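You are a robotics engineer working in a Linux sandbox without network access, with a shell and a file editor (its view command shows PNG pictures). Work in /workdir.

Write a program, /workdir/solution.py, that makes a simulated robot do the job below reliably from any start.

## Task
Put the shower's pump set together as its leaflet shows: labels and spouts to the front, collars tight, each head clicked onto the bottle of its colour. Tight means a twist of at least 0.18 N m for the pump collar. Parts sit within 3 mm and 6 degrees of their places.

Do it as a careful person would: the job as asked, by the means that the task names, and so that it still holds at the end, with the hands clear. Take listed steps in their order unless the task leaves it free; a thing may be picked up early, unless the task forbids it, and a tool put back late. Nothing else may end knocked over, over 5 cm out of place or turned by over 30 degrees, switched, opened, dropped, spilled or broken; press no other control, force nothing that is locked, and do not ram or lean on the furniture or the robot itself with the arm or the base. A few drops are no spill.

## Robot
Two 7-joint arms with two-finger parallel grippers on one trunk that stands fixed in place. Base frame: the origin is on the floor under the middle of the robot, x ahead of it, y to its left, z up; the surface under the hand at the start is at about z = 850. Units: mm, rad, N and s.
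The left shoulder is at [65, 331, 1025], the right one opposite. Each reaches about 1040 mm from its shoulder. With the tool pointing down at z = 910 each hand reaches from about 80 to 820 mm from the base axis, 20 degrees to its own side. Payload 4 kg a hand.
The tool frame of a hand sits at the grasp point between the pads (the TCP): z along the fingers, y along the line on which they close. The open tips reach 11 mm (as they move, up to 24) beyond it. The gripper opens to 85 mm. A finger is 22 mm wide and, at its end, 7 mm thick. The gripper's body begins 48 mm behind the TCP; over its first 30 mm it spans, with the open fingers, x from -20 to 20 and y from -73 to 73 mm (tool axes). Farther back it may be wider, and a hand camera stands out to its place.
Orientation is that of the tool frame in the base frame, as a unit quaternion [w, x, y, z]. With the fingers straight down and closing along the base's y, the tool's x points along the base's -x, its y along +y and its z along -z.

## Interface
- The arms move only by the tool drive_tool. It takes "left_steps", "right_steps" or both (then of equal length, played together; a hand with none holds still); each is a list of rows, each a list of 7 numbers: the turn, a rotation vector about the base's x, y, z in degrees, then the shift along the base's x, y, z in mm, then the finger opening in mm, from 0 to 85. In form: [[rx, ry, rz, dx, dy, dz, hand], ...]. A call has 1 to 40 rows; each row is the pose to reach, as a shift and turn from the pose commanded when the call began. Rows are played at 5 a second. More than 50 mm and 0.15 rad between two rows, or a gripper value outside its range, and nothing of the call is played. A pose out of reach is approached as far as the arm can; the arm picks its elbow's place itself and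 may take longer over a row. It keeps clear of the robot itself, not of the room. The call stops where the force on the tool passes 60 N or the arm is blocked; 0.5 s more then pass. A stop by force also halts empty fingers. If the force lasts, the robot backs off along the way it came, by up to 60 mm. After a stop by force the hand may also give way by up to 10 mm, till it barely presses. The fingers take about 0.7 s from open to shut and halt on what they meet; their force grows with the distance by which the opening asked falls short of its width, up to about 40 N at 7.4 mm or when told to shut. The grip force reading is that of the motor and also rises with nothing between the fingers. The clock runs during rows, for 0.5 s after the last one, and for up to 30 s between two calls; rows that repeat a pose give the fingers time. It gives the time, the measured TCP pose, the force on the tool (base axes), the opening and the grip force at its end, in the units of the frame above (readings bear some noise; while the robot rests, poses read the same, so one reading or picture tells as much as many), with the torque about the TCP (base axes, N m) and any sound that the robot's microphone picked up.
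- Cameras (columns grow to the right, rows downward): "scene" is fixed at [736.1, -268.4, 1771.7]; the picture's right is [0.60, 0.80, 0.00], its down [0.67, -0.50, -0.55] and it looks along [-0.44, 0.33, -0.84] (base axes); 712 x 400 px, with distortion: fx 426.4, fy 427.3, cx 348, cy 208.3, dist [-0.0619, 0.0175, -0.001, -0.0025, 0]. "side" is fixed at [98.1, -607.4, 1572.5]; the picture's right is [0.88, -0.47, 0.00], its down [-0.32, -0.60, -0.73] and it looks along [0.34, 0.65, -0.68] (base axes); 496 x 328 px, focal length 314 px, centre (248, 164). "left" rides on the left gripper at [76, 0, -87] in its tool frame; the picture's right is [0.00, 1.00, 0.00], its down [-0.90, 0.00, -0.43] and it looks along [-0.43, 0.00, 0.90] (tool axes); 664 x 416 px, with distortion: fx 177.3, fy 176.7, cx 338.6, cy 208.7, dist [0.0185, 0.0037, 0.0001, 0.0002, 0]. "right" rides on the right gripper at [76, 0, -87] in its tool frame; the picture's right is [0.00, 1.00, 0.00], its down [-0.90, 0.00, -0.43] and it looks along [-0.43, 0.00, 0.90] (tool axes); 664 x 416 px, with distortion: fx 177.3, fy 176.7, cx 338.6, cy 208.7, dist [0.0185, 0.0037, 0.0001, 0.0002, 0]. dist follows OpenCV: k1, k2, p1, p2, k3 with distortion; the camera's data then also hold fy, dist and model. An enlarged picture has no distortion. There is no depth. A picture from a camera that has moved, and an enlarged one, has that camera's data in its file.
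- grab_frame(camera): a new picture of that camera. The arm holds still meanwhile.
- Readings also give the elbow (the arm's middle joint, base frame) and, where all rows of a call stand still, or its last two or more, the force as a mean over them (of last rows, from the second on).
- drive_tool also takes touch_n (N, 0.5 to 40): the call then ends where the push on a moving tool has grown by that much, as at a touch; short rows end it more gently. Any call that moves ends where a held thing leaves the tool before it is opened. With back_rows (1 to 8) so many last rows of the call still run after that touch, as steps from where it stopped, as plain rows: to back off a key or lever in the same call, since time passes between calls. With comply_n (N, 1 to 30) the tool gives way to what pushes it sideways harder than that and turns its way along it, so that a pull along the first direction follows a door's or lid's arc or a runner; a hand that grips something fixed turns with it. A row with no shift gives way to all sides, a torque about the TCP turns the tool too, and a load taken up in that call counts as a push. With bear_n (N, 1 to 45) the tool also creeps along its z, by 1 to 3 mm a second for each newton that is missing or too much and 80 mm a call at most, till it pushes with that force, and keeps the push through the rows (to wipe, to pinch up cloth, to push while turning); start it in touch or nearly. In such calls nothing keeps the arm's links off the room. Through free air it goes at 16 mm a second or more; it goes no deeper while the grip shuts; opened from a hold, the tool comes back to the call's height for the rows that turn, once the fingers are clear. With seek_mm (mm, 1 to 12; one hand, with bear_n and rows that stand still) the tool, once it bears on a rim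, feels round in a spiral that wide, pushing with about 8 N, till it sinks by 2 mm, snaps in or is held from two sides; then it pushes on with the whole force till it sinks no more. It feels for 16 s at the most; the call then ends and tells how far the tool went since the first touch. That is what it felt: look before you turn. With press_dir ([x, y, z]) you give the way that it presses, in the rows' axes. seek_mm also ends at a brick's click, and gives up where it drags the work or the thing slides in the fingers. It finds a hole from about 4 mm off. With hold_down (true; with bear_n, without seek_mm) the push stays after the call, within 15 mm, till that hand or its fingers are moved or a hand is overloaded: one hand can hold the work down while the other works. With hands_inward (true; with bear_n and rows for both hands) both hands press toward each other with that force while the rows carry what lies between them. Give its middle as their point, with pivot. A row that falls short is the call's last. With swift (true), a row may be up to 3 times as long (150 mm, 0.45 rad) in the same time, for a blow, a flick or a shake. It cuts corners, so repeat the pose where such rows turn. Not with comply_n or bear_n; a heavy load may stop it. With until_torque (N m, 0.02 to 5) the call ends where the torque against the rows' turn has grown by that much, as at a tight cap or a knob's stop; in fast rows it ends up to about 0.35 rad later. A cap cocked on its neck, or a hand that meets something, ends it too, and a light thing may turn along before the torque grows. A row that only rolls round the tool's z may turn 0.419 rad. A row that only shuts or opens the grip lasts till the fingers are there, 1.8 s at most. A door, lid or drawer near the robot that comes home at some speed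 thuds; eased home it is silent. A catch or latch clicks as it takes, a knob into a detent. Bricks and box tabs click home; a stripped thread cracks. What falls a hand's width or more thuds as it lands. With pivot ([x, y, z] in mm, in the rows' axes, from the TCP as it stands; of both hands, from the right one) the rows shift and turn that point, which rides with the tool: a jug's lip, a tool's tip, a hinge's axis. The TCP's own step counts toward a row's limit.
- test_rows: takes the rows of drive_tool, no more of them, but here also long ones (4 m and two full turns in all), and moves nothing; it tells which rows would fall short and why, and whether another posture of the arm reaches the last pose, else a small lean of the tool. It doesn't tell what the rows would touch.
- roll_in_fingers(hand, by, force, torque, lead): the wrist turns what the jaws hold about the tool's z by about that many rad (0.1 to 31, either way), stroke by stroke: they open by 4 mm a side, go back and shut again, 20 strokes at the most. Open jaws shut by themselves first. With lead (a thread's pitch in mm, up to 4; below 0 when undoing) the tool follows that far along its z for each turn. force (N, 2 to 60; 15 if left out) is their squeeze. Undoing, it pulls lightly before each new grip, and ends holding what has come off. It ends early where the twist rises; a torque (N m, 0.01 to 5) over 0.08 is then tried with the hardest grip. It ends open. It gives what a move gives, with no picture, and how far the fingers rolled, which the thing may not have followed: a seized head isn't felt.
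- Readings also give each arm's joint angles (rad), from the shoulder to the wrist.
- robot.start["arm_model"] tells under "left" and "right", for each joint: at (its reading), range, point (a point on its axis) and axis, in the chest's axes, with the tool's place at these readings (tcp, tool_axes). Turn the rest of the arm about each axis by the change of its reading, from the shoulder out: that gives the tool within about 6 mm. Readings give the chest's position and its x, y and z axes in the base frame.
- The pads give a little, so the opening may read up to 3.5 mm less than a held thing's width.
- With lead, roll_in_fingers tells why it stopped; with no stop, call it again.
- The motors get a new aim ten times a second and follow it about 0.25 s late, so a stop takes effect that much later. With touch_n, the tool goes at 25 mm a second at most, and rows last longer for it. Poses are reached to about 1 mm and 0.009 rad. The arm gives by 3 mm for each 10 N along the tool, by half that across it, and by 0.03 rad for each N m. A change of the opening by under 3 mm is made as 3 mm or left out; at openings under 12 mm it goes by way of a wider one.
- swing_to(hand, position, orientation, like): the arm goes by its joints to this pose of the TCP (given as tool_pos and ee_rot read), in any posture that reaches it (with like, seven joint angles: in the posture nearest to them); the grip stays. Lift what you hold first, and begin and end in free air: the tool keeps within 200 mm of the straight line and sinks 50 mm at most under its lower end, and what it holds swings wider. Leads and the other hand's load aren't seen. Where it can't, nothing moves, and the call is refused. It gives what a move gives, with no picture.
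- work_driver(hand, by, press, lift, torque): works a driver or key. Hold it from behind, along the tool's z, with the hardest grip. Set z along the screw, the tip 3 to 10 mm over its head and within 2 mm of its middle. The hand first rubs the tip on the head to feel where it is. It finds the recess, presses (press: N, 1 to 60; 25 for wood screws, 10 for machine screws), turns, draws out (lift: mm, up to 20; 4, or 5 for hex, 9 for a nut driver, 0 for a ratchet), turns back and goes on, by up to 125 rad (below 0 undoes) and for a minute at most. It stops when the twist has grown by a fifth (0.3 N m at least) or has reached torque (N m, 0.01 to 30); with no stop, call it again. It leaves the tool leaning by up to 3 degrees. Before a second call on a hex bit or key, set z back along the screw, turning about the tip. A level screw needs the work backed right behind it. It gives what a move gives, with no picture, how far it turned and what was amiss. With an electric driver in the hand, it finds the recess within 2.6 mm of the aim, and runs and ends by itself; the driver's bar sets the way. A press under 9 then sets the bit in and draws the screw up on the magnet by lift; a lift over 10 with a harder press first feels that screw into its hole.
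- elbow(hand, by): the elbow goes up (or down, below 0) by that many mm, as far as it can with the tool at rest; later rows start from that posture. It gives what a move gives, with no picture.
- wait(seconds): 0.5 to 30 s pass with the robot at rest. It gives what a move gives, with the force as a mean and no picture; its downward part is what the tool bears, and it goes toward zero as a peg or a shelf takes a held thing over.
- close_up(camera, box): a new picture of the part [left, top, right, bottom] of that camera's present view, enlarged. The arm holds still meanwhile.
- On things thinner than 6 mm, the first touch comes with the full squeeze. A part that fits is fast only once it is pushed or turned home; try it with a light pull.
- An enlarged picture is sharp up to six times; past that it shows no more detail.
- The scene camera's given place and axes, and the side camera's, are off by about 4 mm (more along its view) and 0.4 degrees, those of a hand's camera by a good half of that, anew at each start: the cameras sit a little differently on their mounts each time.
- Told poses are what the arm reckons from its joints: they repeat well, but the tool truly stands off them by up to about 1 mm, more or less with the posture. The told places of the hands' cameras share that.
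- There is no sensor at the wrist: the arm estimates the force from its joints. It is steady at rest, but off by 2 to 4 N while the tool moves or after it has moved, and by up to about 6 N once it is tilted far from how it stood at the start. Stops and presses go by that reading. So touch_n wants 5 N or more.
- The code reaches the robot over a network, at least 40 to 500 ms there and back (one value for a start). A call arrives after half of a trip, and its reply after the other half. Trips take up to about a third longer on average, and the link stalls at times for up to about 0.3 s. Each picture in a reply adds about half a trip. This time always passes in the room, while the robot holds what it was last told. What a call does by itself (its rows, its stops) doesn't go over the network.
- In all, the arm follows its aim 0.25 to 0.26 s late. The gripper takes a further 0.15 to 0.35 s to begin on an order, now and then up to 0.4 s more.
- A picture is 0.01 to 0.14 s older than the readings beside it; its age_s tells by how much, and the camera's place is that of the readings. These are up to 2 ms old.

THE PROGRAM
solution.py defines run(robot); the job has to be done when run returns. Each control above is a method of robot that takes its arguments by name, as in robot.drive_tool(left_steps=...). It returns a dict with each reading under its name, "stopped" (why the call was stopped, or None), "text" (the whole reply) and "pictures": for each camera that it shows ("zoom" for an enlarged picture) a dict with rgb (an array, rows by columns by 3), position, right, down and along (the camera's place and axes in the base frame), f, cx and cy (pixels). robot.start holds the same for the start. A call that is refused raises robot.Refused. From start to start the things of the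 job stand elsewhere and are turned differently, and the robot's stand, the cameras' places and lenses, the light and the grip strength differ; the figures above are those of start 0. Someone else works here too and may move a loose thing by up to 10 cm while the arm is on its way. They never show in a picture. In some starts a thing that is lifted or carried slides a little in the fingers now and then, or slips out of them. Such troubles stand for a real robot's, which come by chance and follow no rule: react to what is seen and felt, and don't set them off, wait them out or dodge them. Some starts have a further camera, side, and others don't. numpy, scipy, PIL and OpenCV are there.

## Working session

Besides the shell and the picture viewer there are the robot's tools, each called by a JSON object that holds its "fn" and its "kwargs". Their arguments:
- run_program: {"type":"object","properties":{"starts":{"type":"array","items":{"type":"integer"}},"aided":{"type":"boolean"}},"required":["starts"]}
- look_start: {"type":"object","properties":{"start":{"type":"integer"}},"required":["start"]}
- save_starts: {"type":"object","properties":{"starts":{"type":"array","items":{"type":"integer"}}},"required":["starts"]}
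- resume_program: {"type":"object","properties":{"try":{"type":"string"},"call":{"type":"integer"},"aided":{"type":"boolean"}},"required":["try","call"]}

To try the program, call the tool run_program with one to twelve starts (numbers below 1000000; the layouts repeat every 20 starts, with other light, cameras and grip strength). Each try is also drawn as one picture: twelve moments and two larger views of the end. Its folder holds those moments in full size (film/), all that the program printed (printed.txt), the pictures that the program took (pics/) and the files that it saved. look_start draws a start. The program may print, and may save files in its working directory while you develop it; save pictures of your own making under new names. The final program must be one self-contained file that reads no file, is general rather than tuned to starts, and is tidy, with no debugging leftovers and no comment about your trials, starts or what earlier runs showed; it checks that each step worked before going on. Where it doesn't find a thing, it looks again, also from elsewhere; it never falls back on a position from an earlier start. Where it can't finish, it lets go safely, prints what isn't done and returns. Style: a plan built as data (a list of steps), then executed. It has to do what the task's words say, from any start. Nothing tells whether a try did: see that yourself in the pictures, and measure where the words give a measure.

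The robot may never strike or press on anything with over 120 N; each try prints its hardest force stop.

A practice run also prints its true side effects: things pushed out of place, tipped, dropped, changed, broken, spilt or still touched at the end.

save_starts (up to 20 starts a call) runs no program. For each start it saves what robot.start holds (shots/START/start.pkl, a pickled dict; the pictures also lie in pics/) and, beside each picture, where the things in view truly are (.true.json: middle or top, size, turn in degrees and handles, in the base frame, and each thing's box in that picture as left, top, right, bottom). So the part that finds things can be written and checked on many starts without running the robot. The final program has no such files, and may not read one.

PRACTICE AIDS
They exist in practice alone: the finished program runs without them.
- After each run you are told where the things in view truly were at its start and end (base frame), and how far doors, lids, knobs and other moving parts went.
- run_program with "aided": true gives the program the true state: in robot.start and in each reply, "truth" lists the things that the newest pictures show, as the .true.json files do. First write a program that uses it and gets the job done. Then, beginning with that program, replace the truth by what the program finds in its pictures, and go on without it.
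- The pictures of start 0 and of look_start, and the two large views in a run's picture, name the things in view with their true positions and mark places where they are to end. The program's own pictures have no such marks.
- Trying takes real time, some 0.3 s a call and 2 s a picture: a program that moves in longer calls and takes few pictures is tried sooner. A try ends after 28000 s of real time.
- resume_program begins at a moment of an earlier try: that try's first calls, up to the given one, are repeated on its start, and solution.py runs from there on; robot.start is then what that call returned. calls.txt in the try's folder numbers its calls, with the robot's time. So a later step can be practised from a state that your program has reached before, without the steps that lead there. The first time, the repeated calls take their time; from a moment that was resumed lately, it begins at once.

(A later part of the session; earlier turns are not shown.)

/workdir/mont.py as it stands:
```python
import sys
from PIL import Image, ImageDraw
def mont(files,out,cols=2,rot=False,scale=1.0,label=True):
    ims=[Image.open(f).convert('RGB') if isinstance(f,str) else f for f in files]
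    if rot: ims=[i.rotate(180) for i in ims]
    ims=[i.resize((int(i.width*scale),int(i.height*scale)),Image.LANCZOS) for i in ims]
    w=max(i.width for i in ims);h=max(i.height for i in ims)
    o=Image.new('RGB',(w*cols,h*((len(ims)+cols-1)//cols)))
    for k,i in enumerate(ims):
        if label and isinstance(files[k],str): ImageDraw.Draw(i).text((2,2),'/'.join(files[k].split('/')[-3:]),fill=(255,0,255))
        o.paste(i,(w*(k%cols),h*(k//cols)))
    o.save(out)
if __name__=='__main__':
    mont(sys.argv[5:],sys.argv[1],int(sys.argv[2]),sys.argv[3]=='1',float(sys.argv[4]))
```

```bash
cd /workdir && cat dev/rec.py; cat dev/lib.py; cat ed.py build.sh; ls runs/024_start2 | head -20; ls runs/024_start2 | wc -l; wc runs/024_start2/out.txt
```

```text
# ---- development wrapper: records every call ----
import pickle as _pickle, sys as _sys, traceback as _tb, time as _time, json as _json, builtins as _b
np.set_printoptions(precision=2, suppress=True, linewidth=200)
_T0 = _time.time(); _R = [None]; _OUT = [None]
def now(): return f'[real {_time.time() - _T0:.0f} cpu {_time.process_time():.0f}]'
def print(*a, **k):
    _b.print(*a, **k, file=_OUT[0])
    if a and isinstance(a[0], str) and len(a) == 1 and _OUT[0] and 'end' not in k: _b.print(f'#{len(_R[0].log) - 1}', a[0][:170])
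def fmt(p): return f"{p[:3,3]} lean {turn_vector(turn_onto(UP,p[:3,2]))[:2]} yaw {heading(p[:,0]):.1f}"
def dbg2(name, items):
    ims = {}
    for k, (o, seen) in enumerate(items):
        v = o.view; first = id(v) not in ims; im = ims.setdefault(id(v), v.rgb.copy())
        uv = v.pixels(carry(seen, o.points)); uv = np.rint(uv[v.frames(uv)]).astype(int); im[uv[:, 1], uv[:, 0]] = (0, 255, 255) if first else (255, 0, 255)
    cv2.imwrite(f'd{len(_R[0].log) - 1:04d}_{name.replace(" ", "_")}.jpg', np.hstack(list(ims.values()))[..., ::-1], [cv2.IMWRITE_JPEG_QUALITY, 93, cv2.IMWRITE_JPEG_SAMPLING_FACTOR, 0x111111])
def dbg(name, items): dbg2(name, [(Outline(*it), inv(it[0].pose) @ it[2]) for it in items])
class _P(_pickle.Pickler):
    def persistent_id(s, o):
        if isinstance(o, _Rec): return 'robot'
        if isinstance(o, dict) and 'left_tool_pos' in o: return 'readings'
        if isinstance(o, (Shape, type)) or callable(o) and hasattr(o, '__globals__'):
            for k, v in globals().items():
                if v is o: return k
class _U(_pickle.Unpickler):
    def persistent_load(s, k): return s.extra[k] if k in s.extra else globals()[k]
def checkpoint(robot, *state, name='cp'):
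    with open(f'{name}{len(robot.log) - 1:04d}.pkl', 'wb') as f: _P(f).dump(state)
def devretry(fitter, plan, what, attempts):
    try: retry(what, attempts)
    except Trouble as t:
        print(str(t)); fitter.hands.put_back(); bad = {plan[0].joint}
        for s in plan[1:]:
            if s.joint in bad or s.joint.base in bad or (plan[0].joint.base and str(s.joint).split()[-2:] == str(plan[0].joint).split()[-2:]): bad.add(s.joint); plan.remove(s)
def restore(robot, *state):
    if not robot.src: return None
    u = _U(open(f'/workdir/runs/{robot.src}/cp{robot.n:04d}.pkl', 'rb')); R = dict(robot.start); R.update(robot.wait(seconds=0.5)); u.extra = {'robot': robot, 'readings': R}
    return u.load()
class _Rec:
    def __init__(s, robot):
        s._r = robot; s.start = robot.start; s.Refused = robot.Refused; s.src = None
        if robot.start['t'] > 0.5:
            s.src, s.n = _json.load(open('/workdir/dev/resume.json')); s.start = s._fill(_pickle.load(open(f'/workdir/runs/{s.src}/log.pkl', 'rb'))[0][2])
        s.log = [('start', {}, s._strip(s.start))]
    def _fill(s, r):
        q = dict(r); q['pictures'] = {a: dict(b, rgb=cv2.imdecode(b['png'], 1)) for a, b in r.get('pictures', {}).items()}; return q
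    def _strip(s, r):
        q = dict(r); q['pictures'] = {a: {'png': cv2.imencode('.png', np.asarray(b['rgb'], np.uint8))[1], **{x: y for x, y in b.items() if x != 'rgb'}} for a, b in r.get('pictures', {}).items()}; return q
    def __getattr__(s, n):
        def f(**k):
            try: r = getattr(s._r, n)(**k)
            except s.Refused as e:
                s.log.append((n, k, {'refused': str(e)})); print('   #', len(s.log) - 1, n, 'REFUSED', e); raise
            s.log.append((n, k, s._strip(r)))
            if n in ('close_up', 'grab_frame'): print('   #', len(s.log) - 1, 'pic', k['camera'], now())
            elif n == 'test_rows': print('   #', len(s.log) - 1, n, r['text'][:300])
            else:
                h = k.get('hand') or ('left' if 'left_steps' in k else 'right')
                x = ' | '.join(l for l in r['text'].split('\n') if not l.startswith(('left_', 'right_', 'chest', 't:', 'left joints', 'right joints')))
                print('   #', len(s.log) - 1, n[:5], h[0], {a: b for a, b in k.items() if 'steps' not in a and a not in ('hand', 'like', 'position', 'orientation')} or '', 't', r.get('t'), r[h + '_tool_pos'], 'F', r[h + '_wrist_force'], 'Tz', r[h + '_ft_torque'][2], 'op', r[h + '_opening'], r[h + '_finger_force'], 'j7', r[h + '_joint angles'][6], x.replace('the force on the tool changed by as much as was asked; the commanded pose now lies on the row\'s line, as far along as the tool got', 'touch'))
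            return r
        return f
_run = run
def run(robot):
    _R[0] = r = _Rec(robot); _OUT[0] = open('out.txt', 'w', buffering=1)
    try: _run(r)
    except Exception: _tb.print_exc(file=_OUT[0]); _b.print(_tb.format_exc()[-600:])
    finally: print('END', now()); _pickle.dump(r.log, open('log.pkl', 'wb')); _OUT[0].close()
import sys,glob,pickle,json,time,os
sys.path.insert(0,'/workdir')
from PIL import Image
from mont import mont
exec(compile(''.join(open(f).read() for f in sorted(glob.glob('/workdir/src/*.py'))),'ALL','exec'))
np.set_printoptions(precision=2,suppress=True,linewidth=200)
def load(run):
    log=pickle.load(open(run+'/log.pkl','rb')); files=sorted(glob.glob(run+'/pics/*zoom.png'),key=lambda f:int(os.path.basename(f).split('_')[0])); R=dict(log[0][2]); cams={}
    def pose(h):
        p=shift(*R[h+'_tool_pos']); p[:3,:3]=Rotation.from_quat(np.roll(R[h+'_ee_rot'],-1)).as_matrix(); return p
    for h in('left','right'): cams[h]=Camera(inv(pose(h))@picture_pose(R['pictures'][h]))
    V=[];truth=R.get('truth')
    for i,e in enumerate(log[1:],1):
        n,a,r=e[:3]; R.update(r)
        if n=='close_up':
            p=dict(r['pictures']['zoom']); p['rgb']=cv2.imdecode(p['png'],1) if 'png' in p else np.array(Image.open(files[len(V)]).convert('RGB')); h=a['camera']
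            if h not in cams: V.append(None); continue
            t=picture_pose(p)@inv(cams[h].told); t[:3,3]=R[h+'_tool_pos']; v=View(p,cams[h],t,R[h+'_opening']); v.side=h; v.call=i; v.opening=R[h+'_opening']; v.truth=r.get('truth'); V.append(v)
    return V,cams,truth
def draw(v,items,size=330,crop=True,pad=15):
    """items: list of (shape,pose[,others])"""
    U=[v.project(carry(it[1],Outline(v,*it).points)) for it in items]; uv=np.vstack(U)
    if not len(uv): return Image.new('RGB',(size,size))
    if crop:
        lo,hi=uv.min(0)-pad,uv.max(0)+pad; c=(lo+hi)/2; k=size/max(hi-lo); M=np.array([[k,0,size/2-k*c[0]],[0,k,size/2-k*c[1]]]); im=cv2.warpAffine(v.rgb,M,(size,size),flags=cv2.INTER_CUBIC)
    else: k=1; M=np.eye(3)[:2]; im=v.rgb.copy()
    for u,col in zip(U,itertools.cycle([(0,255,255),(255,0,255),(255,255,0)])):
        for p in u*k+M[:,2]: im[int(round(p[1])),int(round(p[0]))]=col
    return Image.fromarray(im)
SURVEYS=sorted(glob.glob('/workdir/runs/00[78]_*'))
def dimfit(make,d0,sig,obs,pose_spread=(1,1,0,0,0,0),rounds=3,reaches=(5,3,3)):
    """obs: list of (views,pose). Fits dims by keeping the sample count fixed (make must give equal counts)."""
    d=np.array(d0,float); obs=[list(o) for o in obs]
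    for it in range(rounds):
        sh=make(d); sens=[make(d+np.eye(len(d))[k]*1e-4) for k in range(len(d))]; H=np.diag(1/np.square(sig)); g=H@(d-d0); allr=[]
        for o in obs:
            o[1],_=align(o[0],sh,o[1],1,pose_spread,reaches=reaches); T=o[1]; R=[];J=[]
            for v in o[0]:
                P,t,ok=sh.contour(T,v.eye); ok&=v.frames(v.project(P)); ok[ok]=~v.hand.hides(v.tool,P[ok],v.eye,.3); ok[ok]=~sh.hides(T,P[ok],v.eye); ol=Outline(v,sh,T)
                if not ol.count: continue
                ol.match(inv(v.pose)@T,reaches[min(it,len(reaches)-1)])
                f=lambda s,T:np.sum((v.project(s.contour(T,v.eye)[0][ok])-ol.matches)*ol.normals,1)[ol.matched]
                r=f(sh,T); R.append(r); J.append(np.array([(f(s,T)-r)/1e-4 for s in sens]+[(f(sh,nudged(T,np.eye(6)[k]*1e-4))-r)/1e-4 for k in range(6) if pose_spread[k]]).T)
            if not R: continue
            r=np.concatenate(R);J=np.vstack(J); w=1/(1+(r/(2 if it<2 else 1))**2)**2; A=J.T@(J*w[:,None]); b=J.T@(w*r); n=len(d); K=A[:n,n:]@inv(A[n:,n:]+1e-3*np.eye(len(A)-n))
            H+=A[:n,:n]-K@A[n:,:n]; g+=b[:n]-K@b[n:]; allr.append(r)
        d=d-np.linalg.solve(H,g)
    return d,np.median(abs(np.concatenate(allr))),obs
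def loadcal(run):
    V,cams,T=load(run); c,things,table=pickle.load(open(run+'/state.pkl','rb'))
    for h in cams: cams[h].mount,cams[h].gains=c[h]
    return V,things,T
def toolat(run,call,h):
    R={}
    for e in pickle.load(open(run+'/log.pkl','rb'))[:call+1]: R.update(e[2])
    p=shift(*R[h+'_tool_pos']); p[:3,:3]=Rotation.from_quat(np.roll(R[h+'_ee_rot'],-1)).as_matrix(); return p,R[h+'_opening']
def dots(v,P,col=(0,255,255)):
    im=v.rgb.copy(); uv=v.project(P)
    for p in uv[v.frames(uv)]: im[int(round(p[1])),int(round(p[0]))]=col
    return Image.fromarray(im)
def plane(v,T,u,w,ur,wr,k=4,g=10,o=(0,0,0)):
    """rectify plane spanned by local axes u (right), w (up) of pose T"""
    a,b=np.meshgrid(np.arange(*ur,1/k),np.arange(wr[1],wr[0],-1/k)); P=carry(T,a[...,None]*np.array(u)+b[...,None]*np.array(w)+o)
    im=cv2.remap(v.rgb,np.float32(v.project(P)),None,cv2.INTER_CUBIC); im=np.uint8(255*(im/255)**.6); ov=im.copy()
    for x in range(int(np.ceil(ur[0]/g))*g,int(ur[1]),g): X=int((x-ur[0])*k); cv2.line(ov,(X,0),(X,9999),(0,255,255)); cv2.putText(im,str(x),(X-8,10),0,.35,(0,0,255))
    for z in range(int(np.ceil(wr[0]/g))*g,int(wr[1]),g): Y=int((wr[1]-z)*k); cv2.line(ov,(0,Y),(9999,Y),(0,255,255)); cv2.putText(im,str(z),(0,Y+3),0,.35,(0,0,255))
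    return Image.fromarray(cv2.addWeighted(im,.75,ov,.25,0))
def facing(v,T):
    d=carry(inv(T),v.eye); return unit(np.array([-d[1],d[0],0]))
class U_(pickle.Unpickler):
    def persistent_load(s,k): return {} if k in('robot','readings') else globals()[k]
def loadcp(run,n=None):
    fs=sorted(glob.glob(run+'/cp*.pkl')); f=fs[0] if n is None else [x for x in fs if int(x[-8:-4])<=n][-1]
    return U_(open(f,'rb')).load()
def loadrun(run):
    V,cams,T=load(run); sc=loadcp(run)[0]
    for h in cams: cams[h].mount,cams[h].gains=sc.arms[h].camera.mount,sc.arms[h].camera.gains
    return {v.call:v for v in V if v},sc.bench
def fmt(p): return f"{p[:3,3]} lean {turn_vector(turn_onto(UP,p[:3,2]))[:2]} yaw {heading(p[:,0]):.1f}"
def ed(path,*pairs):
    path='/workdir/'+path; s=open(path).read()
    for p in pairs:
        if len(p)==2:
            assert s.count(p[0])==1,(s.count(p[0]),p[0]); s=s.replace(*p)
        else:
            a=s.index(p[0]); b=s.index(p[1],a+1) if p[1] else len(s); s=s[:a]+p[2]+s[b:]
    open(path,'w').write(s)
#!/bin/bash
cd /workdir; cat src/*.py $1 dev/rec.py > solution.py && python -c "import solution"
calls.txt
cp0058.pkl
cp0080.pkl
cp0104.pkl
cp0128.pkl
cp0152.pkl
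cp0204.pkl
cp0230.pkl
cp0267.pkl
cp0287.pkl
cp0308.pkl
cp0328.pkl
cp0349.pkl
cp0373.pkl
cp0395.pkl
cp0410.pkl
cp0431.pkl
cp0446.pkl
cp0467.pkl
cp0485.pkl
172
 1011 15793 80324 runs/024_start2/out.txt
```

```bash
cd /workdir; grep -v '^   #' runs/024_start2/out.txt | grep -v 'slide?\|homed\|fallen?' | cut -c1-150 | head -150
```

```text
fixture caddy [353.46 -45.57 850.  ] lean [0. 0.] yaw -17.8 0.75 1
calibrated left [351.45 -47.68 850.81] 0.94248709878574 0.9505506079242506 [ 75.21  -2.35 -80.11]
calibrated right [352.03 -49.11 850.2 ] 0.9392930914217592 0.9795037791035702 [ 72.52   2.55 -84.2 ]
fixture tray [348.01 288.59 850.51] lean [0. 0.] yaw 1.4 0.69 1
fixture tray [ 352.21 -308.02  850.51] lean [0. 0.] yaw 1.5 0.67 1
fixture leaflet [518.51 -10.66 850.51] lean [0. 0.] yaw 0.1 0.9 1
label orange bottle [0.   0.   0.   0.93]
label green bottle [0.   0.   0.   0.97]
label blue bottle [0.   0.   0.   0.96]
STEP insert the orange bottle [real 127 cpu 29]
grasp left 0.7 108 [ -0.     0.   124.53] lean [-0. -0.] yaw 30.0
PICK orange bottle [430.1  290.1  855.56] lean [-0.13 -0.03] yaw -88.7 moved [ 0.13 -0.32  0.04] 0.88
MEAS orange bottle hold [-0.05 -0.02  0.06] [-0.17 -0.05  0.13] base [-0.99  1.45 -0.21] off [-0.68 -0.82  0.5 ] [0.85 0.9  0.93 0.93]
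MEAS orange bottle hold [ 0.16 -0.06 -0.18] [-0.03 -0.   -0.18] base [0.7  0.03 0.02] off [-1.18 -1.15  0.42] [0.86 0.88 0.91 0.87]
DOWN orange bottle [-0.34  0.39  0.47]
INSP orange bottle [-1.73  0.01  0.  ] lean [-0.13  0.06] yaw -0.5 top [-1.62  0.26] 0.77
STEP insert the green bottle [real 184 cpu 33]
grasp left 0.7 108 [ -0.     0.   124.53] lean [-0. -0.] yaw 30.0
PICK green bottle [428.32 376.12 855.53] lean [-0.08 -0.07] yaw -88.8 moved [ 0.18 -0.53  0.06] 0.87
MEAS green bottle hold [-0.4  -0.    0.16] [0.05 0.08 0.05] base [-0.26 -0.12 -0.52] off [-1.2  -0.49  0.53] [0.85 0.89 0.94 0.92]
MEAS green bottle hold [ 0.36 -0.03 -0.31] [ 0.02 -0.03 -0.26] base [ 0.09  0.26 -0.18] off [-1.09 -0.88  0.2 ] [0.89 0.85 0.91 0.92]
DOWN green bottle [-0.14 -0.47 -0.22]
INSP green bottle [-1.74 -0.67 -0.03] lean [-0.03  0.61] yaw -1.0 top [-0.53 -0.61] 0.75
STEP insert the blue bottle [real 237 cpu 37]
grasp left 0.7 108 [ -0.     0.   124.53] lean [-0. -0.] yaw 45.0
PICK blue bottle [431.96 204.35 855.48] lean [-0.17 -0.05] yaw -88.9 moved [ 0.24 -0.27  0.03] 0.87
MEAS blue bottle hold [ 0.13 -0.01 -0.63] [-0.05 -0.13 -0.21] base [-0.2  -0.5  -0.34] off [-1.12  0.08  0.34] [0.83 0.86 0.89 0.9 ]
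MEAS blue bottle hold [-0.06 -0.02  0.34] [-0.03  0.07  0.04] base [-0.08  0.09 -0.05] off [-0.94  0.08 -0.19] [0.87 0.84 0.9  0.84]
DOWN blue bottle [ 0.14  0.   23.06]
DOWN blue bottle [-0.3  -0.34  0.46]
INSP blue bottle [-1.07 -0.22 -0.01] lean [0.04 0.2 ] yaw 0.7 top [-0.67 -0.29] 0.76
STEP insert the barrel of the orange bottle [real 289 cpu 42]
grasp left 4.0 109.1 [  0.     0.   123.64] lean [-0.  0.] yaw 0.0
PICK barrel [347.9  322.91 855.5 ] lean [-0.46  1.29] yaw 1.9 moved [0.19 0.03 0.01] 0.85
MEAS barrel hold [-0.85  0.02  1.13] [ 0.11 -0.08  0.  ] base [ 0.78 -0.45  0.14] off [-0.87 -0.54  0.28] [0.82 0.74 0.85 0.85]
MEAS barrel hold [-0.22 -0.01  0.26] [-0.03  0.   -0.  ] base [0.07 0.7  0.12] off [-0.68 -0.64  0.15] [0.78 0.65 0.76 0.86]
DOWN barrel [ 0.04  0.24 -0.32]
INSP barrel [1.13 0.63 0.07] lean [0.02 0.08] yaw 0.0 top [1.27 0.59] 0.68
STEP insert the barrel of the green bottle [real 339 cpu 44]
grasp left 3.9 109.1 [  0.     0.   123.64] lean [-0.  0.] yaw 0.0
PICK barrel [348.98 260.87 855.48] lean [-0.    0.07] yaw -0.0 moved [0.23 0.03 0.01] 0.85
to insert the barrel of the green bottle: the left arm was stopped: stopped in row 8 (left hand): the held thing left the tool; the commanded pose is 
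STEP insert the barrel of the green bottle [real 357 cpu 44]
FOUND barrel [392.6   32.82 854.72] lean [-11.41  85.09] yaw -172.4
grasp left 3.1 80 [17.81 -0.   80.  ] lean [ 0. 90.] yaw -116.6
PICK barrel [392.41  32.56 854.83] lean [-11.48  85.19] yaw -172.3 moved [-0.19 -0.26  0.11] 0.85
pass 4.7 [  0.     0.   123.64] lean [-0.  0.] yaw -75.0 [ 370.     56.57 1123.94] lean [45.  0.] yaw 90.0 [real 395 cpu 59]
MEAS barrel hold [-0.24  0.02 -0.52] [-0.34 -0.03 -0.  ] base [ 0.79 -1.29  0.04] off [-0.16  0.32 -0.41] [0.84 0.8  0.86 0.8 ]
MEAS barrel hold [-0.38 -0.03  0.44] [-0.03  0.41 -0.  ] base [ 0.61 -0.18 -0.14] off [-0.1   0.14 -0.2 ] [0.81 0.69 0.89 0.83]
DOWN barrel [-0.49  0.24 -0.17]
INSP barrel [-0.55 -0.97 -0.36] lean [-0.54  0.18] yaw -0.0 top [-0.21  0.06] 0.79
STEP insert the barrel of the blue bottle [real 473 cpu 61]
grasp left 4.0 109.1 [  0.     0.   123.64] lean [-0.  0.] yaw 0.0
PICK barrel [350.52 198.77 855.52] lean [1.27 0.62] yaw 0.1 moved [0.58 0.49 0.02] 0.84
MEAS barrel hold [-0.46  0.04  0.89] [ 0.21 -0.03 -0.  ] base [ 0.81 -0.11  0.22] off [-0.9  -0.01  0.3 ] [0.81 0.75 0.89 0.78]
MEAS barrel hold [ 0.23 -0.03 -0.31] [ 0.04 -0.03 -0.  ] base [0.67 0.48 0.34] off [-0.93 -0.    0.09] [0.82 0.62 0.86 0.81]
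DOWN barrel [ 0.22 -0.34  0.2 ]
INSP barrel [-0.5   0.92  0.26] lean [0.26 0.25] yaw 0.0 top [-0.02  0.42] 0.7
STEP insert the spring of the orange bottle [real 520 cpu 64]
grasp right 9.1 17 [ 0.   0.  33.9] lean [-0.  0.] yaw 0.0
PICK spring [ 310.05 -289.23  855.51] lean [ 0.   -0.03] yaw 4.0 moved [-2.66 -1.51  0.  ] 0.15
to insert the spring of the orange bottle: the spring is no longer where it was
STEP insert the spring of the orange bottle [real 530 cpu 65]
FOUND spring [ 330.51 -312.35  855.18] lean [-1.62  0.48] yaw -106.5
grasp right 7.0 17 [-0.  -0.  33.9] lean [ 0. -0.] yaw 150.0
PICK spring [ 330.03 -312.36  855.18] lean [-1.62  0.49] yaw -106.5 moved [-0.48 -0.01  0.  ] 0.81
MEAS spring hold [ 0.05  0.01 -0.03] [ 0. -0. -0.] base [ 0.38 -0.75 -0.09] off [-0.79  0.55  0.33] [0.76 0.57 0.89 0.77]
MEAS spring hold [-0.01  0.    0.05] [ 0.   -0.03 -0.  ] base [ 0.02  0.01 -0.1 ] off [-0.76  0.52 -0.4 ] [0.74 0.36 0.9  0.78]
DOWN spring [ 0.21 -0.07 -0.06]
BORE 34 [0.3 0.3] 0.96
STEP insert the spring of the green bottle [real 590 cpu 79]
grasp right 5.2 17 [ 0.   0.  33.9] lean [-0.  0.] yaw 0.0
PICK spring [ 264.23 -377.42  855.51] lean [-0.02  0.01] yaw -2.9 moved [ 0.72  0.52 -0.  ] 0.8
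MEAS spring hold [-0.15 -0.   -0.07] [ 0.   -0.06  0.  ] base [ 1.02 -0.26  0.06] off [-0.9   0.52 -0.33] [0.72 0.39 0.88 0.75]
MEAS spring hold [ 0.03 -0.02 -0.07] [ 0. -0. -0.] base [-0.33  0.3  -0.35] off [-0.67  0.39 -0.33] [0.69 0.56 0.88 0.74]
DOWN spring [ 0.06 -0.17 -0.46]
BORE 34 [-0.3  0.6] 0.97
STEP insert the spring of the blue bottle [real 622 cpu 81]
grasp right 7.1 17 [ 0.   0.  33.9] lean [-0.  0.] yaw 0.0
PICK spring [ 263.93 -287.43  855.51] lean [ 0.06 -0.03] yaw 4.0 moved [ 0.61  0.2  -0.  ] 0.78
MEAS spring hold [ 0.19  0.   -0.12] [ 0.    0.14 -0.  ] base [-0.03 -0.77 -0.31] off [0.05 0.38 0.06] [0.59 0.64 0.88 0.68]
MEAS spring hold [-0. -0.  0.] [-0.    0.02  0.  ] base [ 0.32 -0.21 -0.27] off [-0.42  0.39 -0.72] [0.56 0.38 0.92 0.71]
DOWN spring [-0.06  0.17 -0.08]
BORE 33 [-0.3  0.6] 0.98
STEP insert the piston of the orange bottle [real 662 cpu 83]
grasp right 0.0 36 [ 0.    0.   50.88] lean [-0.  0.] yaw 0.0
PICK piston [ 317.93 -405.29  855.54] lean [0.01 0.02] yaw -1.0 moved [0.31 0.38 0.01] 0.97
MEAS piston hold [-0.14  0.01  0.11] [-0.01  0.04 -0.  ] base [-0.18 -0.08 -0.05] off [-0.55  0.44 -0.51] [0.86 0.84 0.86 0.78]
MEAS piston hold [ 0.23 -0.09 -0.28] [-0.16 -0.08  0.  ] base [ 0.35 -0.3  -0.13] off [-0.84  0.65 -0.51] [0.89 0.87 0.85 0.75]
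DOWN piston [ 0.18 -0.08 -0.11]
INSP piston [-0.95 -0.38 -0.65] lean [-0.23  0.33] yaw -0.0 top [-0.7 -0.2] 0.87
STEP insert the piston of the green bottle [real 700 cpu 85]
grasp right 0.0 36 [ 0.    0.   50.88] lean [-0.  0.] yaw 0.0
PICK piston [ 216.01 -206.58  850.54] lean [-0.05 -0.02] yaw 2.0 moved [0.55 0.57 0.  ] 0.92
MEAS piston hold [ 0.21 -0.13 -0.01] [-0.08  0.2  -0.  ] base [-0.12  0.45  0.26] off [-0.39  0.14 -0.37] [0.86 0.82 0.85 0.74]
MEAS piston hold [ 0.13  0.02 -0.23] [-0.03  0.    0.  ] base [ 0.38 -0.47 -0.1 ] off [-0.71  0.5  -0.57] [0.9  0.79 0.82 0.74]
DOWN piston [ 0.09 -0.09  0.78]
INSP piston [-0.73 -0.13 -0.74] lean [ 0.19 -0.04] yaw -0.0 top [-0.76 -0.27] 0.83
STEP insert the piston of the blue bottle [real 739 cpu 86]
grasp right 0.0 36 [ 0.    0.   50.88] lean [-0.  0.] yaw 0.0
PICK piston [ 405.41 -425.2   855.5 ] lean [-0.07 -0.11] yaw -2.0 moved [-0.58  0.33 -0.  ] 0.97
MEAS piston hold [ 0.27 -0.15 -0.19] [0.11 0.18 0.  ] base [-0.06 -0.05  0.23] off [-0.15  0.28 -0.47] [0.87 0.78 0.84 0.68]
MEAS piston hold [ 0.18  0.03 -0.28] [ 0.  -0.1 -0. ] base [ 0.25 -0.23 -0.11] off [-0.42  0.35 -0.91] [0.87 0.81 0.81 0.7 ]
DOWN piston [-0.57 -0.61  0.36]
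INSP piston [-0.83 -0.95 -0.92] lean [-0.2  -0.32] yaw 0.0 top [-1.07 -0.8 ] 0.75
STEP insert the collar of the orange bottle [real 784 cpu 88]
grasp right 5.7 9 [ 0.    0.   25.99] lean [-0.  0.] yaw 0.0
PICK collar [ 364.01 -220.69  855.55] lean [-0.16  0.06] yaw 1.9 moved [ 0.67 -0.2   0.01] 0.96
MEAS collar hold [ 0.36 -0.02 -0.43] [-0.07 -0.    0.  ] base [-0.06 -0.41  0.01] off [-0.83  0.63 -0.56] [0.82 0.89 0.8  0.76]
MEAS collar hold [ 0.08  0.03 -0.08] [ 0.03  0.07 -0.  ] base [-0.13  0.16 -0.21] off [-0.71  0.61 -0.33] [0.83 0.91 0.85 0.74]
DOWN collar [ 0.22 -0.36  0.15]
INSP collar [-0.66 -0.14 -0.6 ] lean [0.03 0.44] yaw 0.0 top [-0.5  -0.15] 0.88
STEP tighten the collar of the orange bottle [real 827 cpu 90]
INSP collar [-0.11 -0.18  0.84] lean [ 0.03 -0.07] yaw -0.0 top [-0.14 -0.19] 0.79
to tighten the collar of the orange bottle: the collar is not tight yet
STEP tighten the collar of the orange bottle [real 936 cpu 90]
INSP collar [-0.76 -0.5  -0.03] lean [0.26 0.33] yaw 0.0 top [-0.64 -0.6 ] 0.8
STEP insert the collar of the green bottle [real 1009 cpu 91]
grasp right 6.0 9 [ 0.    0.   25.99] lean [-0.  0.] yaw 0.0
PICK collar [ 363.95 -285.59  855.6 ] lean [-0.13 -0.01] yaw -2.9 moved [0.37 0.13 0.  ] 0.96
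MEAS collar hold [-0.03  0.04 -0.28] [0.12 0.14 0.  ] base [-0.48  0.29  0.15] off [-0.3   0.4  -0.58] [0.85 0.84 0.82 0.81]
MEAS collar hold [-0.05  0.01  0.12] [-0.04 -0.06 -0.  ] base [ 0.19 -0.2   0.17] off [-0.46  0.41 -0.86] [0.84 0.8  0.81 0.72]
DOWN collar [0.3  0.03 0.14]
INSP collar [-0.71 -0.34 -0.82] lean [-0.05 -0.15] yaw 0.0 top [-0.77 -0.32] 0.89
STEP tighten the collar of the green bottle [real 1051 cpu 93]
INSP collar [ 0.02 -0.1   0.32] lean [-0.04 -0.13] yaw 0.0 top [-0.03 -0.08] 0.82
to tighten the collar of the green bottle: the collar is not tight yet
STEP tighten the collar of the green bottle [real 1188 cpu 93]
INSP collar [-0.15 -0.3  -0.17] lean [0.05 0.15] yaw 0.0 top [-0.09 -0.32] 0.87
STEP insert the collar of the blue bottle [real 1259 cpu 94]
grasp right 5.8 9 [ 0.    0.   25.99] lean [-0.  0.] yaw 0.0
PICK collar [ 363.94 -350.57  855.57] lean [-0.07 -0.03] yaw 1.9 moved [ 0.42 -0.02  0.01] 0.97
MEAS collar hold [ 0.02 -0.   -0.42] [-0.02 -0.08  0.  ] base [-0.22  0.03  0.14] off [-0.23  0.36 -0.73] [0.84 0.83 0.82 0.74]
MEAS collar hold [-0.16  0.01  0.2 ] [-0.1  -0.07 -0.  ] base [-0.16 -0.37  0.04] off [-0.04  0.46 -0.84] [0.84 0.88 0.83 0.69]
DOWN collar [ 0.18  0.12 -0.32]
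INSP collar [-0.05  0.02 -0.76] lean [-0.2  -0.24] yaw 0.0 top [-0.14  0.09] 0.83
STEP tighten the collar of the blue bottle [real 1306 cpu 96]
INSP collar [ 0.09 -0.26 -0.38] lean [-0.12  0.2 ] yaw -0.0 top [ 0.17 -0.22] 0.87
to tighten the collar of the blue bottle: the collar is not tight yet
STEP tighten the collar of the blue bottle [real 1486 cpu 96]
INSP collar [ 0.07 -0.01 -0.26] lean [-0.05 -0.15] yaw 0.0 top [0.01 0.  ] 0.84
STEP insert the orange head of the orange bottle [real 1558 cpu 97]
grasp right 3.6 10 [-0.    0.   26.66] lean [-0. -0.] yaw 75.0
PICK orange head [ 445.73 -356.54  855.52] lean [0.04 0.03] yaw -74.9 moved [0.25 0.07 0.  ] 0.96
MEAS orange head hold [ 0.12  0.01 -0.1 ] [-0.02  0.01 -0.1 ] base [ 0.6  -0.81  0.25] off [-0.83  0.44 -0.31] [0.91 0.77 0.92 0.9 ]
MEAS orange head hold [-0.02 -0.02  0.09] [ 0.    0.15 -0.15] base [-0.19  0.34  0.18] off [-0.52  0.33 -0.2 ] [0.91 0.77 0.91 0.89]
DOWN orange head [0.73 0.43 0.33]
INSP orange head [-0.03 -0.1  -0.36] lean [0.04 0.04] yaw 0.3 top [-0.01 -0.11] 0.84
STEP click the orange head of the orange bottle [real 1598 cpu 99]
INSP orange head [-0.16  0.7  -0.26] lean [0.04 0.26] yaw 0.1 top [-0.08  0.68] 0.89
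```

```bash
cd /workdir && grep -n 'roll_' runs/024_start2/out.txt | cut -c1-330 | head -12; echo; awk '/# 513 /,/# 582 /' runs/024_start2/out.txt | grep -v 'pic \|fallen?' | cut -c1-200 | head -70
```

```text
562:   # 399 roll_ r {'by': 18.0, 'lead': 3.0, 'torque': 0.3} t 766.4 [286.8, -2.4, 995.5] F [1.4, -0.8, -0.2] Tz -0.06 op 47.2 0.1 j7 -2.71 fingers rolled: 14.312 | strokes: 6
572:   # 406 roll_ r {'by': 18.0, 'lead': 3.0, 'torque': 0.3} t 791.0 [287.4, -2.0, 992.2] F [1.2, -0.4, -0.2] Tz 0.13 op 47.2 0.0 j7 -2.697 fingers rolled: 1.274 | strokes: 3 | stopped: the twist at the wrist rose to the torque asked for
573:   # 407 roll_ r {'by': 1.5, 'lead': 3.0, 'torque': 0.3} t 811.0 [287.3, -1.6, 992.6] F [2.2, -2.2, -0.5] Tz 0.24 op 46.8 0.0 j7 -1.866 fingers rolled: 0.052 | strokes: 2 | stopped: the twist at the wrist rose to the torque asked for
613:   # 435 roll_ r {'by': 18.0, 'lead': 3.0, 'torque': 0.3} t 917.4 [358.7, -25.8, 994.8] F [0.4, -1.4, -1.1] Tz 0.05 op 47.6 0.0 j7 -2.81 fingers rolled: 14.661 | strokes: 6
623:   # 442 roll_ r {'by': 18.0, 'lead': 3.0, 'torque': 0.3} t 942.2 [358.7, -26.4, 992.1] F [2.2, 0.2, -0.6] Tz 0.04 op 47.6 0.0 j7 -2.068 fingers rolled: 1.169 | strokes: 3 | stopped: the twist at the wrist rose to the torque asked for
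624:   # 443 roll_ r {'by': 1.5, 'lead': 3.0, 'torque': 0.3} t 954.9 [358.7, -26.5, 992.4] F [1.4, -1.5, -0.7] Tz 0.13 op 47.6 0.0 j7 -2.166 fingers rolled: 0.035 | strokes: 2 | stopped: the twist at the wrist rose to the torque asked for
664:   # 471 roll_ r {'by': 18.0, 'lead': 3.0, 'torque': 0.3} t 1065.3 [431.7, -49.4, 994.5] F [0.5, -0.9, -1.2] Tz -0.19 op 47.6 0.0 j7 -3.058 fingers rolled: 15.533 | strokes: 6
677:   # 481 roll_ r {'by': 18.0, 'lead': 3.0, 'torque': 0.3} t 1101.1 [431.0, -49.5, 990.6] F [0.9, -1.0, 0.1] Tz -0.1 op 46.8 0.0 j7 -0.916 fingers rolled: 0.367 | strokes: 2 | stopped: the twist at the wrist rose to the torque asked for
678:   # 482 roll_ r {'by': 1.5, 'lead': 3.0, 'torque': 0.3} t 1114.2 [431.2, -49.2, 990.6] F [1.4, -1.6, -0.3] Tz 0.16 op 45.6 0.0 j7 -1.052 fingers rolled: 0.035 | strokes: 2 | stopped: the twist at the wrist rose to the torque asked for

INSP orange head [-0.16  0.7  -0.26] lean [0.04 0.26] yaw 0.1 top [-0.08  0.68] 0.89
STEP insert the green head of the green bottle [real 1621 cpu 99]
grasp right 3.9 10 [-0.    0.   26.66] lean [-0. -0.] yaw 90.0
   # 515 drive r  t 1167.3 [445.8, -289.1, 1071.2] F [1.7, -0.7, -0.9] Tz 0.0 op 32.4 0.1 j7 -0.14 
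   # 516 drive r  t 1169.5 [445.4, -289.1, 921.6] F [1.4, -1.3, -0.5] Tz 0.09 op 32.4 0.0 j7 -0.03 
PICK green head [ 445.74 -288.47  855.49] lean [0.02 0.12] yaw -99.8 moved [0.46 0.01 0.02] 0.96
   # 518 drive r {'touch_n': 8} t 1172.6 [445.9, -288.6, 881.7] F [0.7, -0.1, 0.4] Tz 0.2 op 32.4 0.1 j7 0.017 
   # 519 drive r  t 1174.8 [446.1, -288.5, 882.0] F [1.0, -0.4, -0.8] Tz 0.2 op 21.8 27.2 j7 0.024 
   # 520 drive r  t 1176.7 [446.1, -288.5, 926.7] F [0.4, -0.6, -1.7] Tz 0.1 op 15.2 0.0 j7 -0.017 stopped in row 6 (right hand): the held thing left the tool; the commanded pose is now the measured o
   # 521 drive r  t 1178.0 [446.2, -288.6, 926.8] F [0.2, -1.0, -0.8] Tz 0.1 op 15.2 0.1 j7 -0.017 
   # 522 drive r  t 1180.2 [445.7, -288.9, 1071.9] F [2.6, -0.8, -0.1] Tz 0.1 op 15.2 0.1 j7 -0.14 
to insert the green head of the green bottle: the right arm was stopped: stopped in row 6 (right hand): the held thing left the tool; the commanded pose is now the measured one
STEP insert the green head of the green bottle [real 1635 cpu 99]
   # 523 drive r  t 1181.9 [445.0, -171.1, 1093.1] F [1.5, -0.8, -1.2] Tz -0.1 op 85.0 0.0 j7 -0.164 
   # 526 drive r  t 1184.7 [346.5, -283.6, 1070.0] F [0.7, -0.4, 0.1] Tz 0.17 op 85.0 0.0 j7 -0.342 
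   # 527 drive r  t 1185.8 [346.7, -283.8, 1065.8] F [2.4, -1.6, 0.1] Tz 0.27 op 85.0 0.1 j7 -0.34 
   # 530 drive r  t 1188.6 [445.6, -396.9, 1092.6] F [1.6, -1.0, -0.3] Tz 0.05 op 85.0 0.0 j7 0.424 
FOUND green head [ 445.78 -305.48  866.38] lean [77.19 45.93] yaw 29.6
grasp right 16.0 -5 [-22.16   0.    -5.  ] lean [ -0. -90.] yaw 63.4
   # 533 drive r  t 1206.0 [435.3, -305.3, 1071.6] F [0.8, -0.7, -0.1] Tz -0.12 op 32.4 0.1 j7 -0.922 
   # 534 drive r  t 1208.1 [434.8, -305.9, 927.9] F [0.2, -1.5, -0.3] Tz 0.04 op 32.4 0.1 j7 -0.595 
PICK green head [ 446.08 -305.03  866.39] lean [76.88 46.44] yaw 30.0 moved [0.3  0.44 0.02] 0.91
   # 536 drive r {'touch_n': 8} t 1211.4 [440.1, -302.3, 887.7] F [1.1, -1.4, -0.2] Tz -0.02 op 32.4 0.1 j7 -0.469 
   # 537 drive r  t 1213.7 [440.6, -302.3, 889.7] F [0.1, -0.8, 1.1] Tz -0.15 op 20.3 17.1 j7 -0.475 
   # 538 drive r  t 1215.2 [435.0, -305.7, 927.1] F [1.0, -0.3, -1.3] Tz -0.06 op 19.5 1.1 j7 -0.578 stopped in row 5 (right hand): the held thing left the tool; the commanded pose is now the measured
   # 539 drive r  t 1216.6 [435.0, -305.7, 927.2] F [1.4, -0.1, -0.5] Tz -0.06 op 17.2 0.0 j7 -0.579 
   # 540 drive r  t 1218.7 [434.6, -305.7, 1071.5] F [0.1, -1.0, -1.6] Tz 0.01 op 17.2 0.1 j7 -0.918 
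to insert the green head of the green bottle: the right arm was stopped: stopped in row 5 (right hand): the held thing left the tool; the commanded pose is now the measured one
STEP insert the green head of the green bottle [real 1681 cpu 113]
   # 541 drive r  t 1221.7 [447.0, -208.9, 1092.7] F [0.4, -1.2, -0.8] Tz 0.18 op 85.0 0.0 j7 -0.021 
   # 544 drive r  t 1224.4 [348.5, -320.3, 1070.9] F [1.1, -0.8, -1.3] Tz 0.06 op 85.0 0.0 j7 -0.291 
   # 545 drive r  t 1225.6 [348.3, -320.3, 1066.0] F [0.4, -1.2, 0.4] Tz 0.27 op 85.0 0.1 j7 -0.29 
   # 548 drive r  t 1228.5 [447.1, -433.4, 1092.4] F [1.5, 0.7, -0.8] Tz 0.29 op 85.0 0.0 j7 0.565 
FOUND green head [ 441.37 -306.43  866.43] lean [75.5  47.96] yaw 27.9
grasp right 16.1 -5 [-22.16   0.    -5.  ] lean [ -0. -90.] yaw 63.4
   # 551 drive r  t 1247.0 [431.4, -305.3, 1070.9] F [0.2, 0.3, -1.1] Tz -0.02 op 32.0 0.0 j7 -0.819 
   # 552 drive r  t 1249.2 [432.2, -305.9, 928.5] F [2.3, -1.3, -0.4] Tz 0.17 op 32.0 0.1 j7 -0.466 
PICK green head [ 442.17 -305.85  866.45] lean [75.12 48.58] yaw 28.5 moved [0.8  0.58 0.02] 0.9
   # 554 drive r {'touch_n': 8} t 1252.6 [436.8, -302.7, 888.4] F [0.5, -0.2, -0.2] Tz 0.19 op 32.0 0.1 j7 -0.361 
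   # 555 drive r  t 1254.3 [437.5, -303.0, 890.7] F [0.7, -0.7, 3.1] Tz 0.05 op 19.5 17.2 j7 -0.361 
   # 556 drive r  t 1257.0 [437.7, -303.1, 891.5] F [1.0, 0.8, -1.0] Tz 0.06 op 31.6 0.1 j7 -0.363 
   # 557 drive r  t 1259.5 [436.7, -303.3, 1071.4] F [0.8, -0.6, -1.6] Tz 0.14 op 31.6 0.0 j7 -0.791 
to insert the green head of the green bottle: the fingers did not get hold of the green head
STEP insert the green head of the green bottle [real 1728 cpu 129]
   # 558 drive r  t 1261.1 [437.4, -302.3, 1130.7] F [0.8, -1.1, -1.0] Tz -0.1 op 31.6 0.2 j7 -0.855 
   # 559 swing r  t 1265.2 [448.5, -206.8, 1129.9] F [1.7, -0.5, -0.5] Tz 0.02 op 31.6 0.1 j7 -0.257 
   # 560 drive r  t 1266.9 [447.1, -206.3, 1130.7] F [1.1, -0.4, -1.2] Tz 0.1 op 84.6 0.1 j7 -0.251 
   # 561 drive r  t 1268.2 [448.0, -206.8, 1093.5] F [2.1, -0.8, 0.5] Tz 0.08 op 84.6 0.1 j7 -0.243 
   # 564 drive r  t 1271.0 [348.6, -318.8, 1070.6] F [2.3, -0.9, -1.1] Tz 0.1 op 84.6 0.1 j7 -0.07 
   # 565 drive r  t 1272.2 [348.6, -319.3, 1065.7] F [0.9, -1.8, -0.5] Tz 0.16 op 84.6 0.2 j7 -0.077 
   # 568 drive r  t 1274.9 [447.9, -430.9, 1092.9] F [1.9, 0.4, -1.1] Tz 0.12 op 84.6 0.1 j7 0.323 
FOUND green head [ 442.5  -307.11  866.5 ] lean [75.48 48.01] yaw 36.2
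grasp right 16.2 -5 [21.4   5.73 -5.  ] lean [-23.29  86.93] yaw -101.6
   # 571 drive r  t 1293.0 [433.1, -305.9, 1071.7] F [2.5, -1.5, -1.7] Tz 0.2 op 32.4 0.2 j7 -0.972 
   # 572 drive r  t 1295.2 [433.3, -306.7, 928.5] F [1.5, -1.2, -1.2] Tz 0.17 op 32.8 0.1 j7 -0.853 
PICK green head [ 442.99 -306.98  866.52] lean [75.2  48.56] yaw 36.2 moved [0.49 0.13 0.02] 0.7
   # 574 drive r {'touch_n': 8} t 1298.5 [437.6, -304.5, 889.0] F [0.8, 0.3, -0.9] Tz -0.03 op 32.8 0.1 j7 -0.794 
   # 575 drive r  t 1300.4 [438.5, -304.3, 890.1] F [1.0, -0.1, 1.9] Tz 0.1 op 19.9 17.1 j7 -0.796 
   # 576 drive r  t 1302.2 [438.2, -304.3, 889.2] F [1.4, -0.5, -0.1] Tz 0.04 op 32.4 0.2 j7 -0.794 
   # 577 drive r  t 1304.8 [438.0, -303.5, 1071.7] F [1.4, -0.9, -1.8] Tz 0.05 op 32.4 0.1 j7 -0.967 
to insert the green head of the green bottle: the fingers did not get hold of the green head
gave up to insert the green head of the green bottle
STEP insert the blue head of the blue bottle [real 1778 cpu 143]
grasp right 3.7 10 [-0.    0.   26.66] lean [-0. -0.] yaw 75.0
   # 578 drive r  t 1307.2 [445.0, -220.1, 1071.2] F [1.5, -0.6, -1.0] Tz 0.3 op 32.4 0.1 j7 -0.419 
   # 579 drive r  t 1309.3 [445.3, -221.5, 922.3] F [2.0, -0.9, -0.3] Tz 0.04 op 32.4 0.0 j7 -0.377 
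PICK blue head [ 446.06 -220.85  855.49] lean [-0.03  0.11] yaw -84.9 moved [ 0.9  -0.4   0.01] 0.95
   # 581 drive r {'touch_n': 8} t 1312.6 [446.1, -220.7, 881.9] F [1.7, -1.5, -0.5] Tz 0.0 op 32.4 0.1 j7 -0.365 
   # 582 drive r  t 1314.9 [446.2, -220.7, 882.1] F [1.7, -1.5, -0.5] Tz 0.01 op 21.4 27.4 j7 -0.365 
```

```bash
cd /workdir && ls runs/024_start2/d05[1-7]*; cat mont.py; rm -f v/*.png; python mont.py v/a.png 2 0 1 runs/024_start2/d0535* runs/024_start2/d0573*
```

```text
runs/024_start2/d0514_insp_orange_head.jpg
runs/024_start2/d0517_pick_green_head.jpg
runs/024_start2/d0535_pick_green_head.jpg
runs/024_start2/d0553_pick_green_head.jpg
runs/024_start2/d0573_pick_green_head.jpg
import sys
from PIL import Image, ImageDraw
def mont(files,out,cols=2,rot=False,scale=1.0,label=True):
    ims=[Image.open(f).convert('RGB') if isinstance(f,str) else f for f in files]
    if rot: ims=[i.rotate(180) for i in ims]
    ims=[i.resize((int(i.width*scale),int(i.height*scale)),Image.LANCZOS) for i in ims]
    w=max(i.width for i in ims);h=max(i.height for i in ims)
    o=Image.new('RGB',(w*cols,h*((len(ims)+cols-1)//cols)))
    for k,i in enumerate(ims):
        if label and isinstance(files[k],str): ImageDraw.Draw(i).text((2,2),'/'.join(files[k].split('/')[-3:]),fill=(255,0,255))
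        o.paste(i,(w*(k%cols),h*(k//cols)))
    o.save(out)
if __name__=='__main__':
    mont(sys.argv[5:],sys.argv[1],int(sys.argv[2]),sys.argv[3]=='1',float(sys.argv[4]))
```

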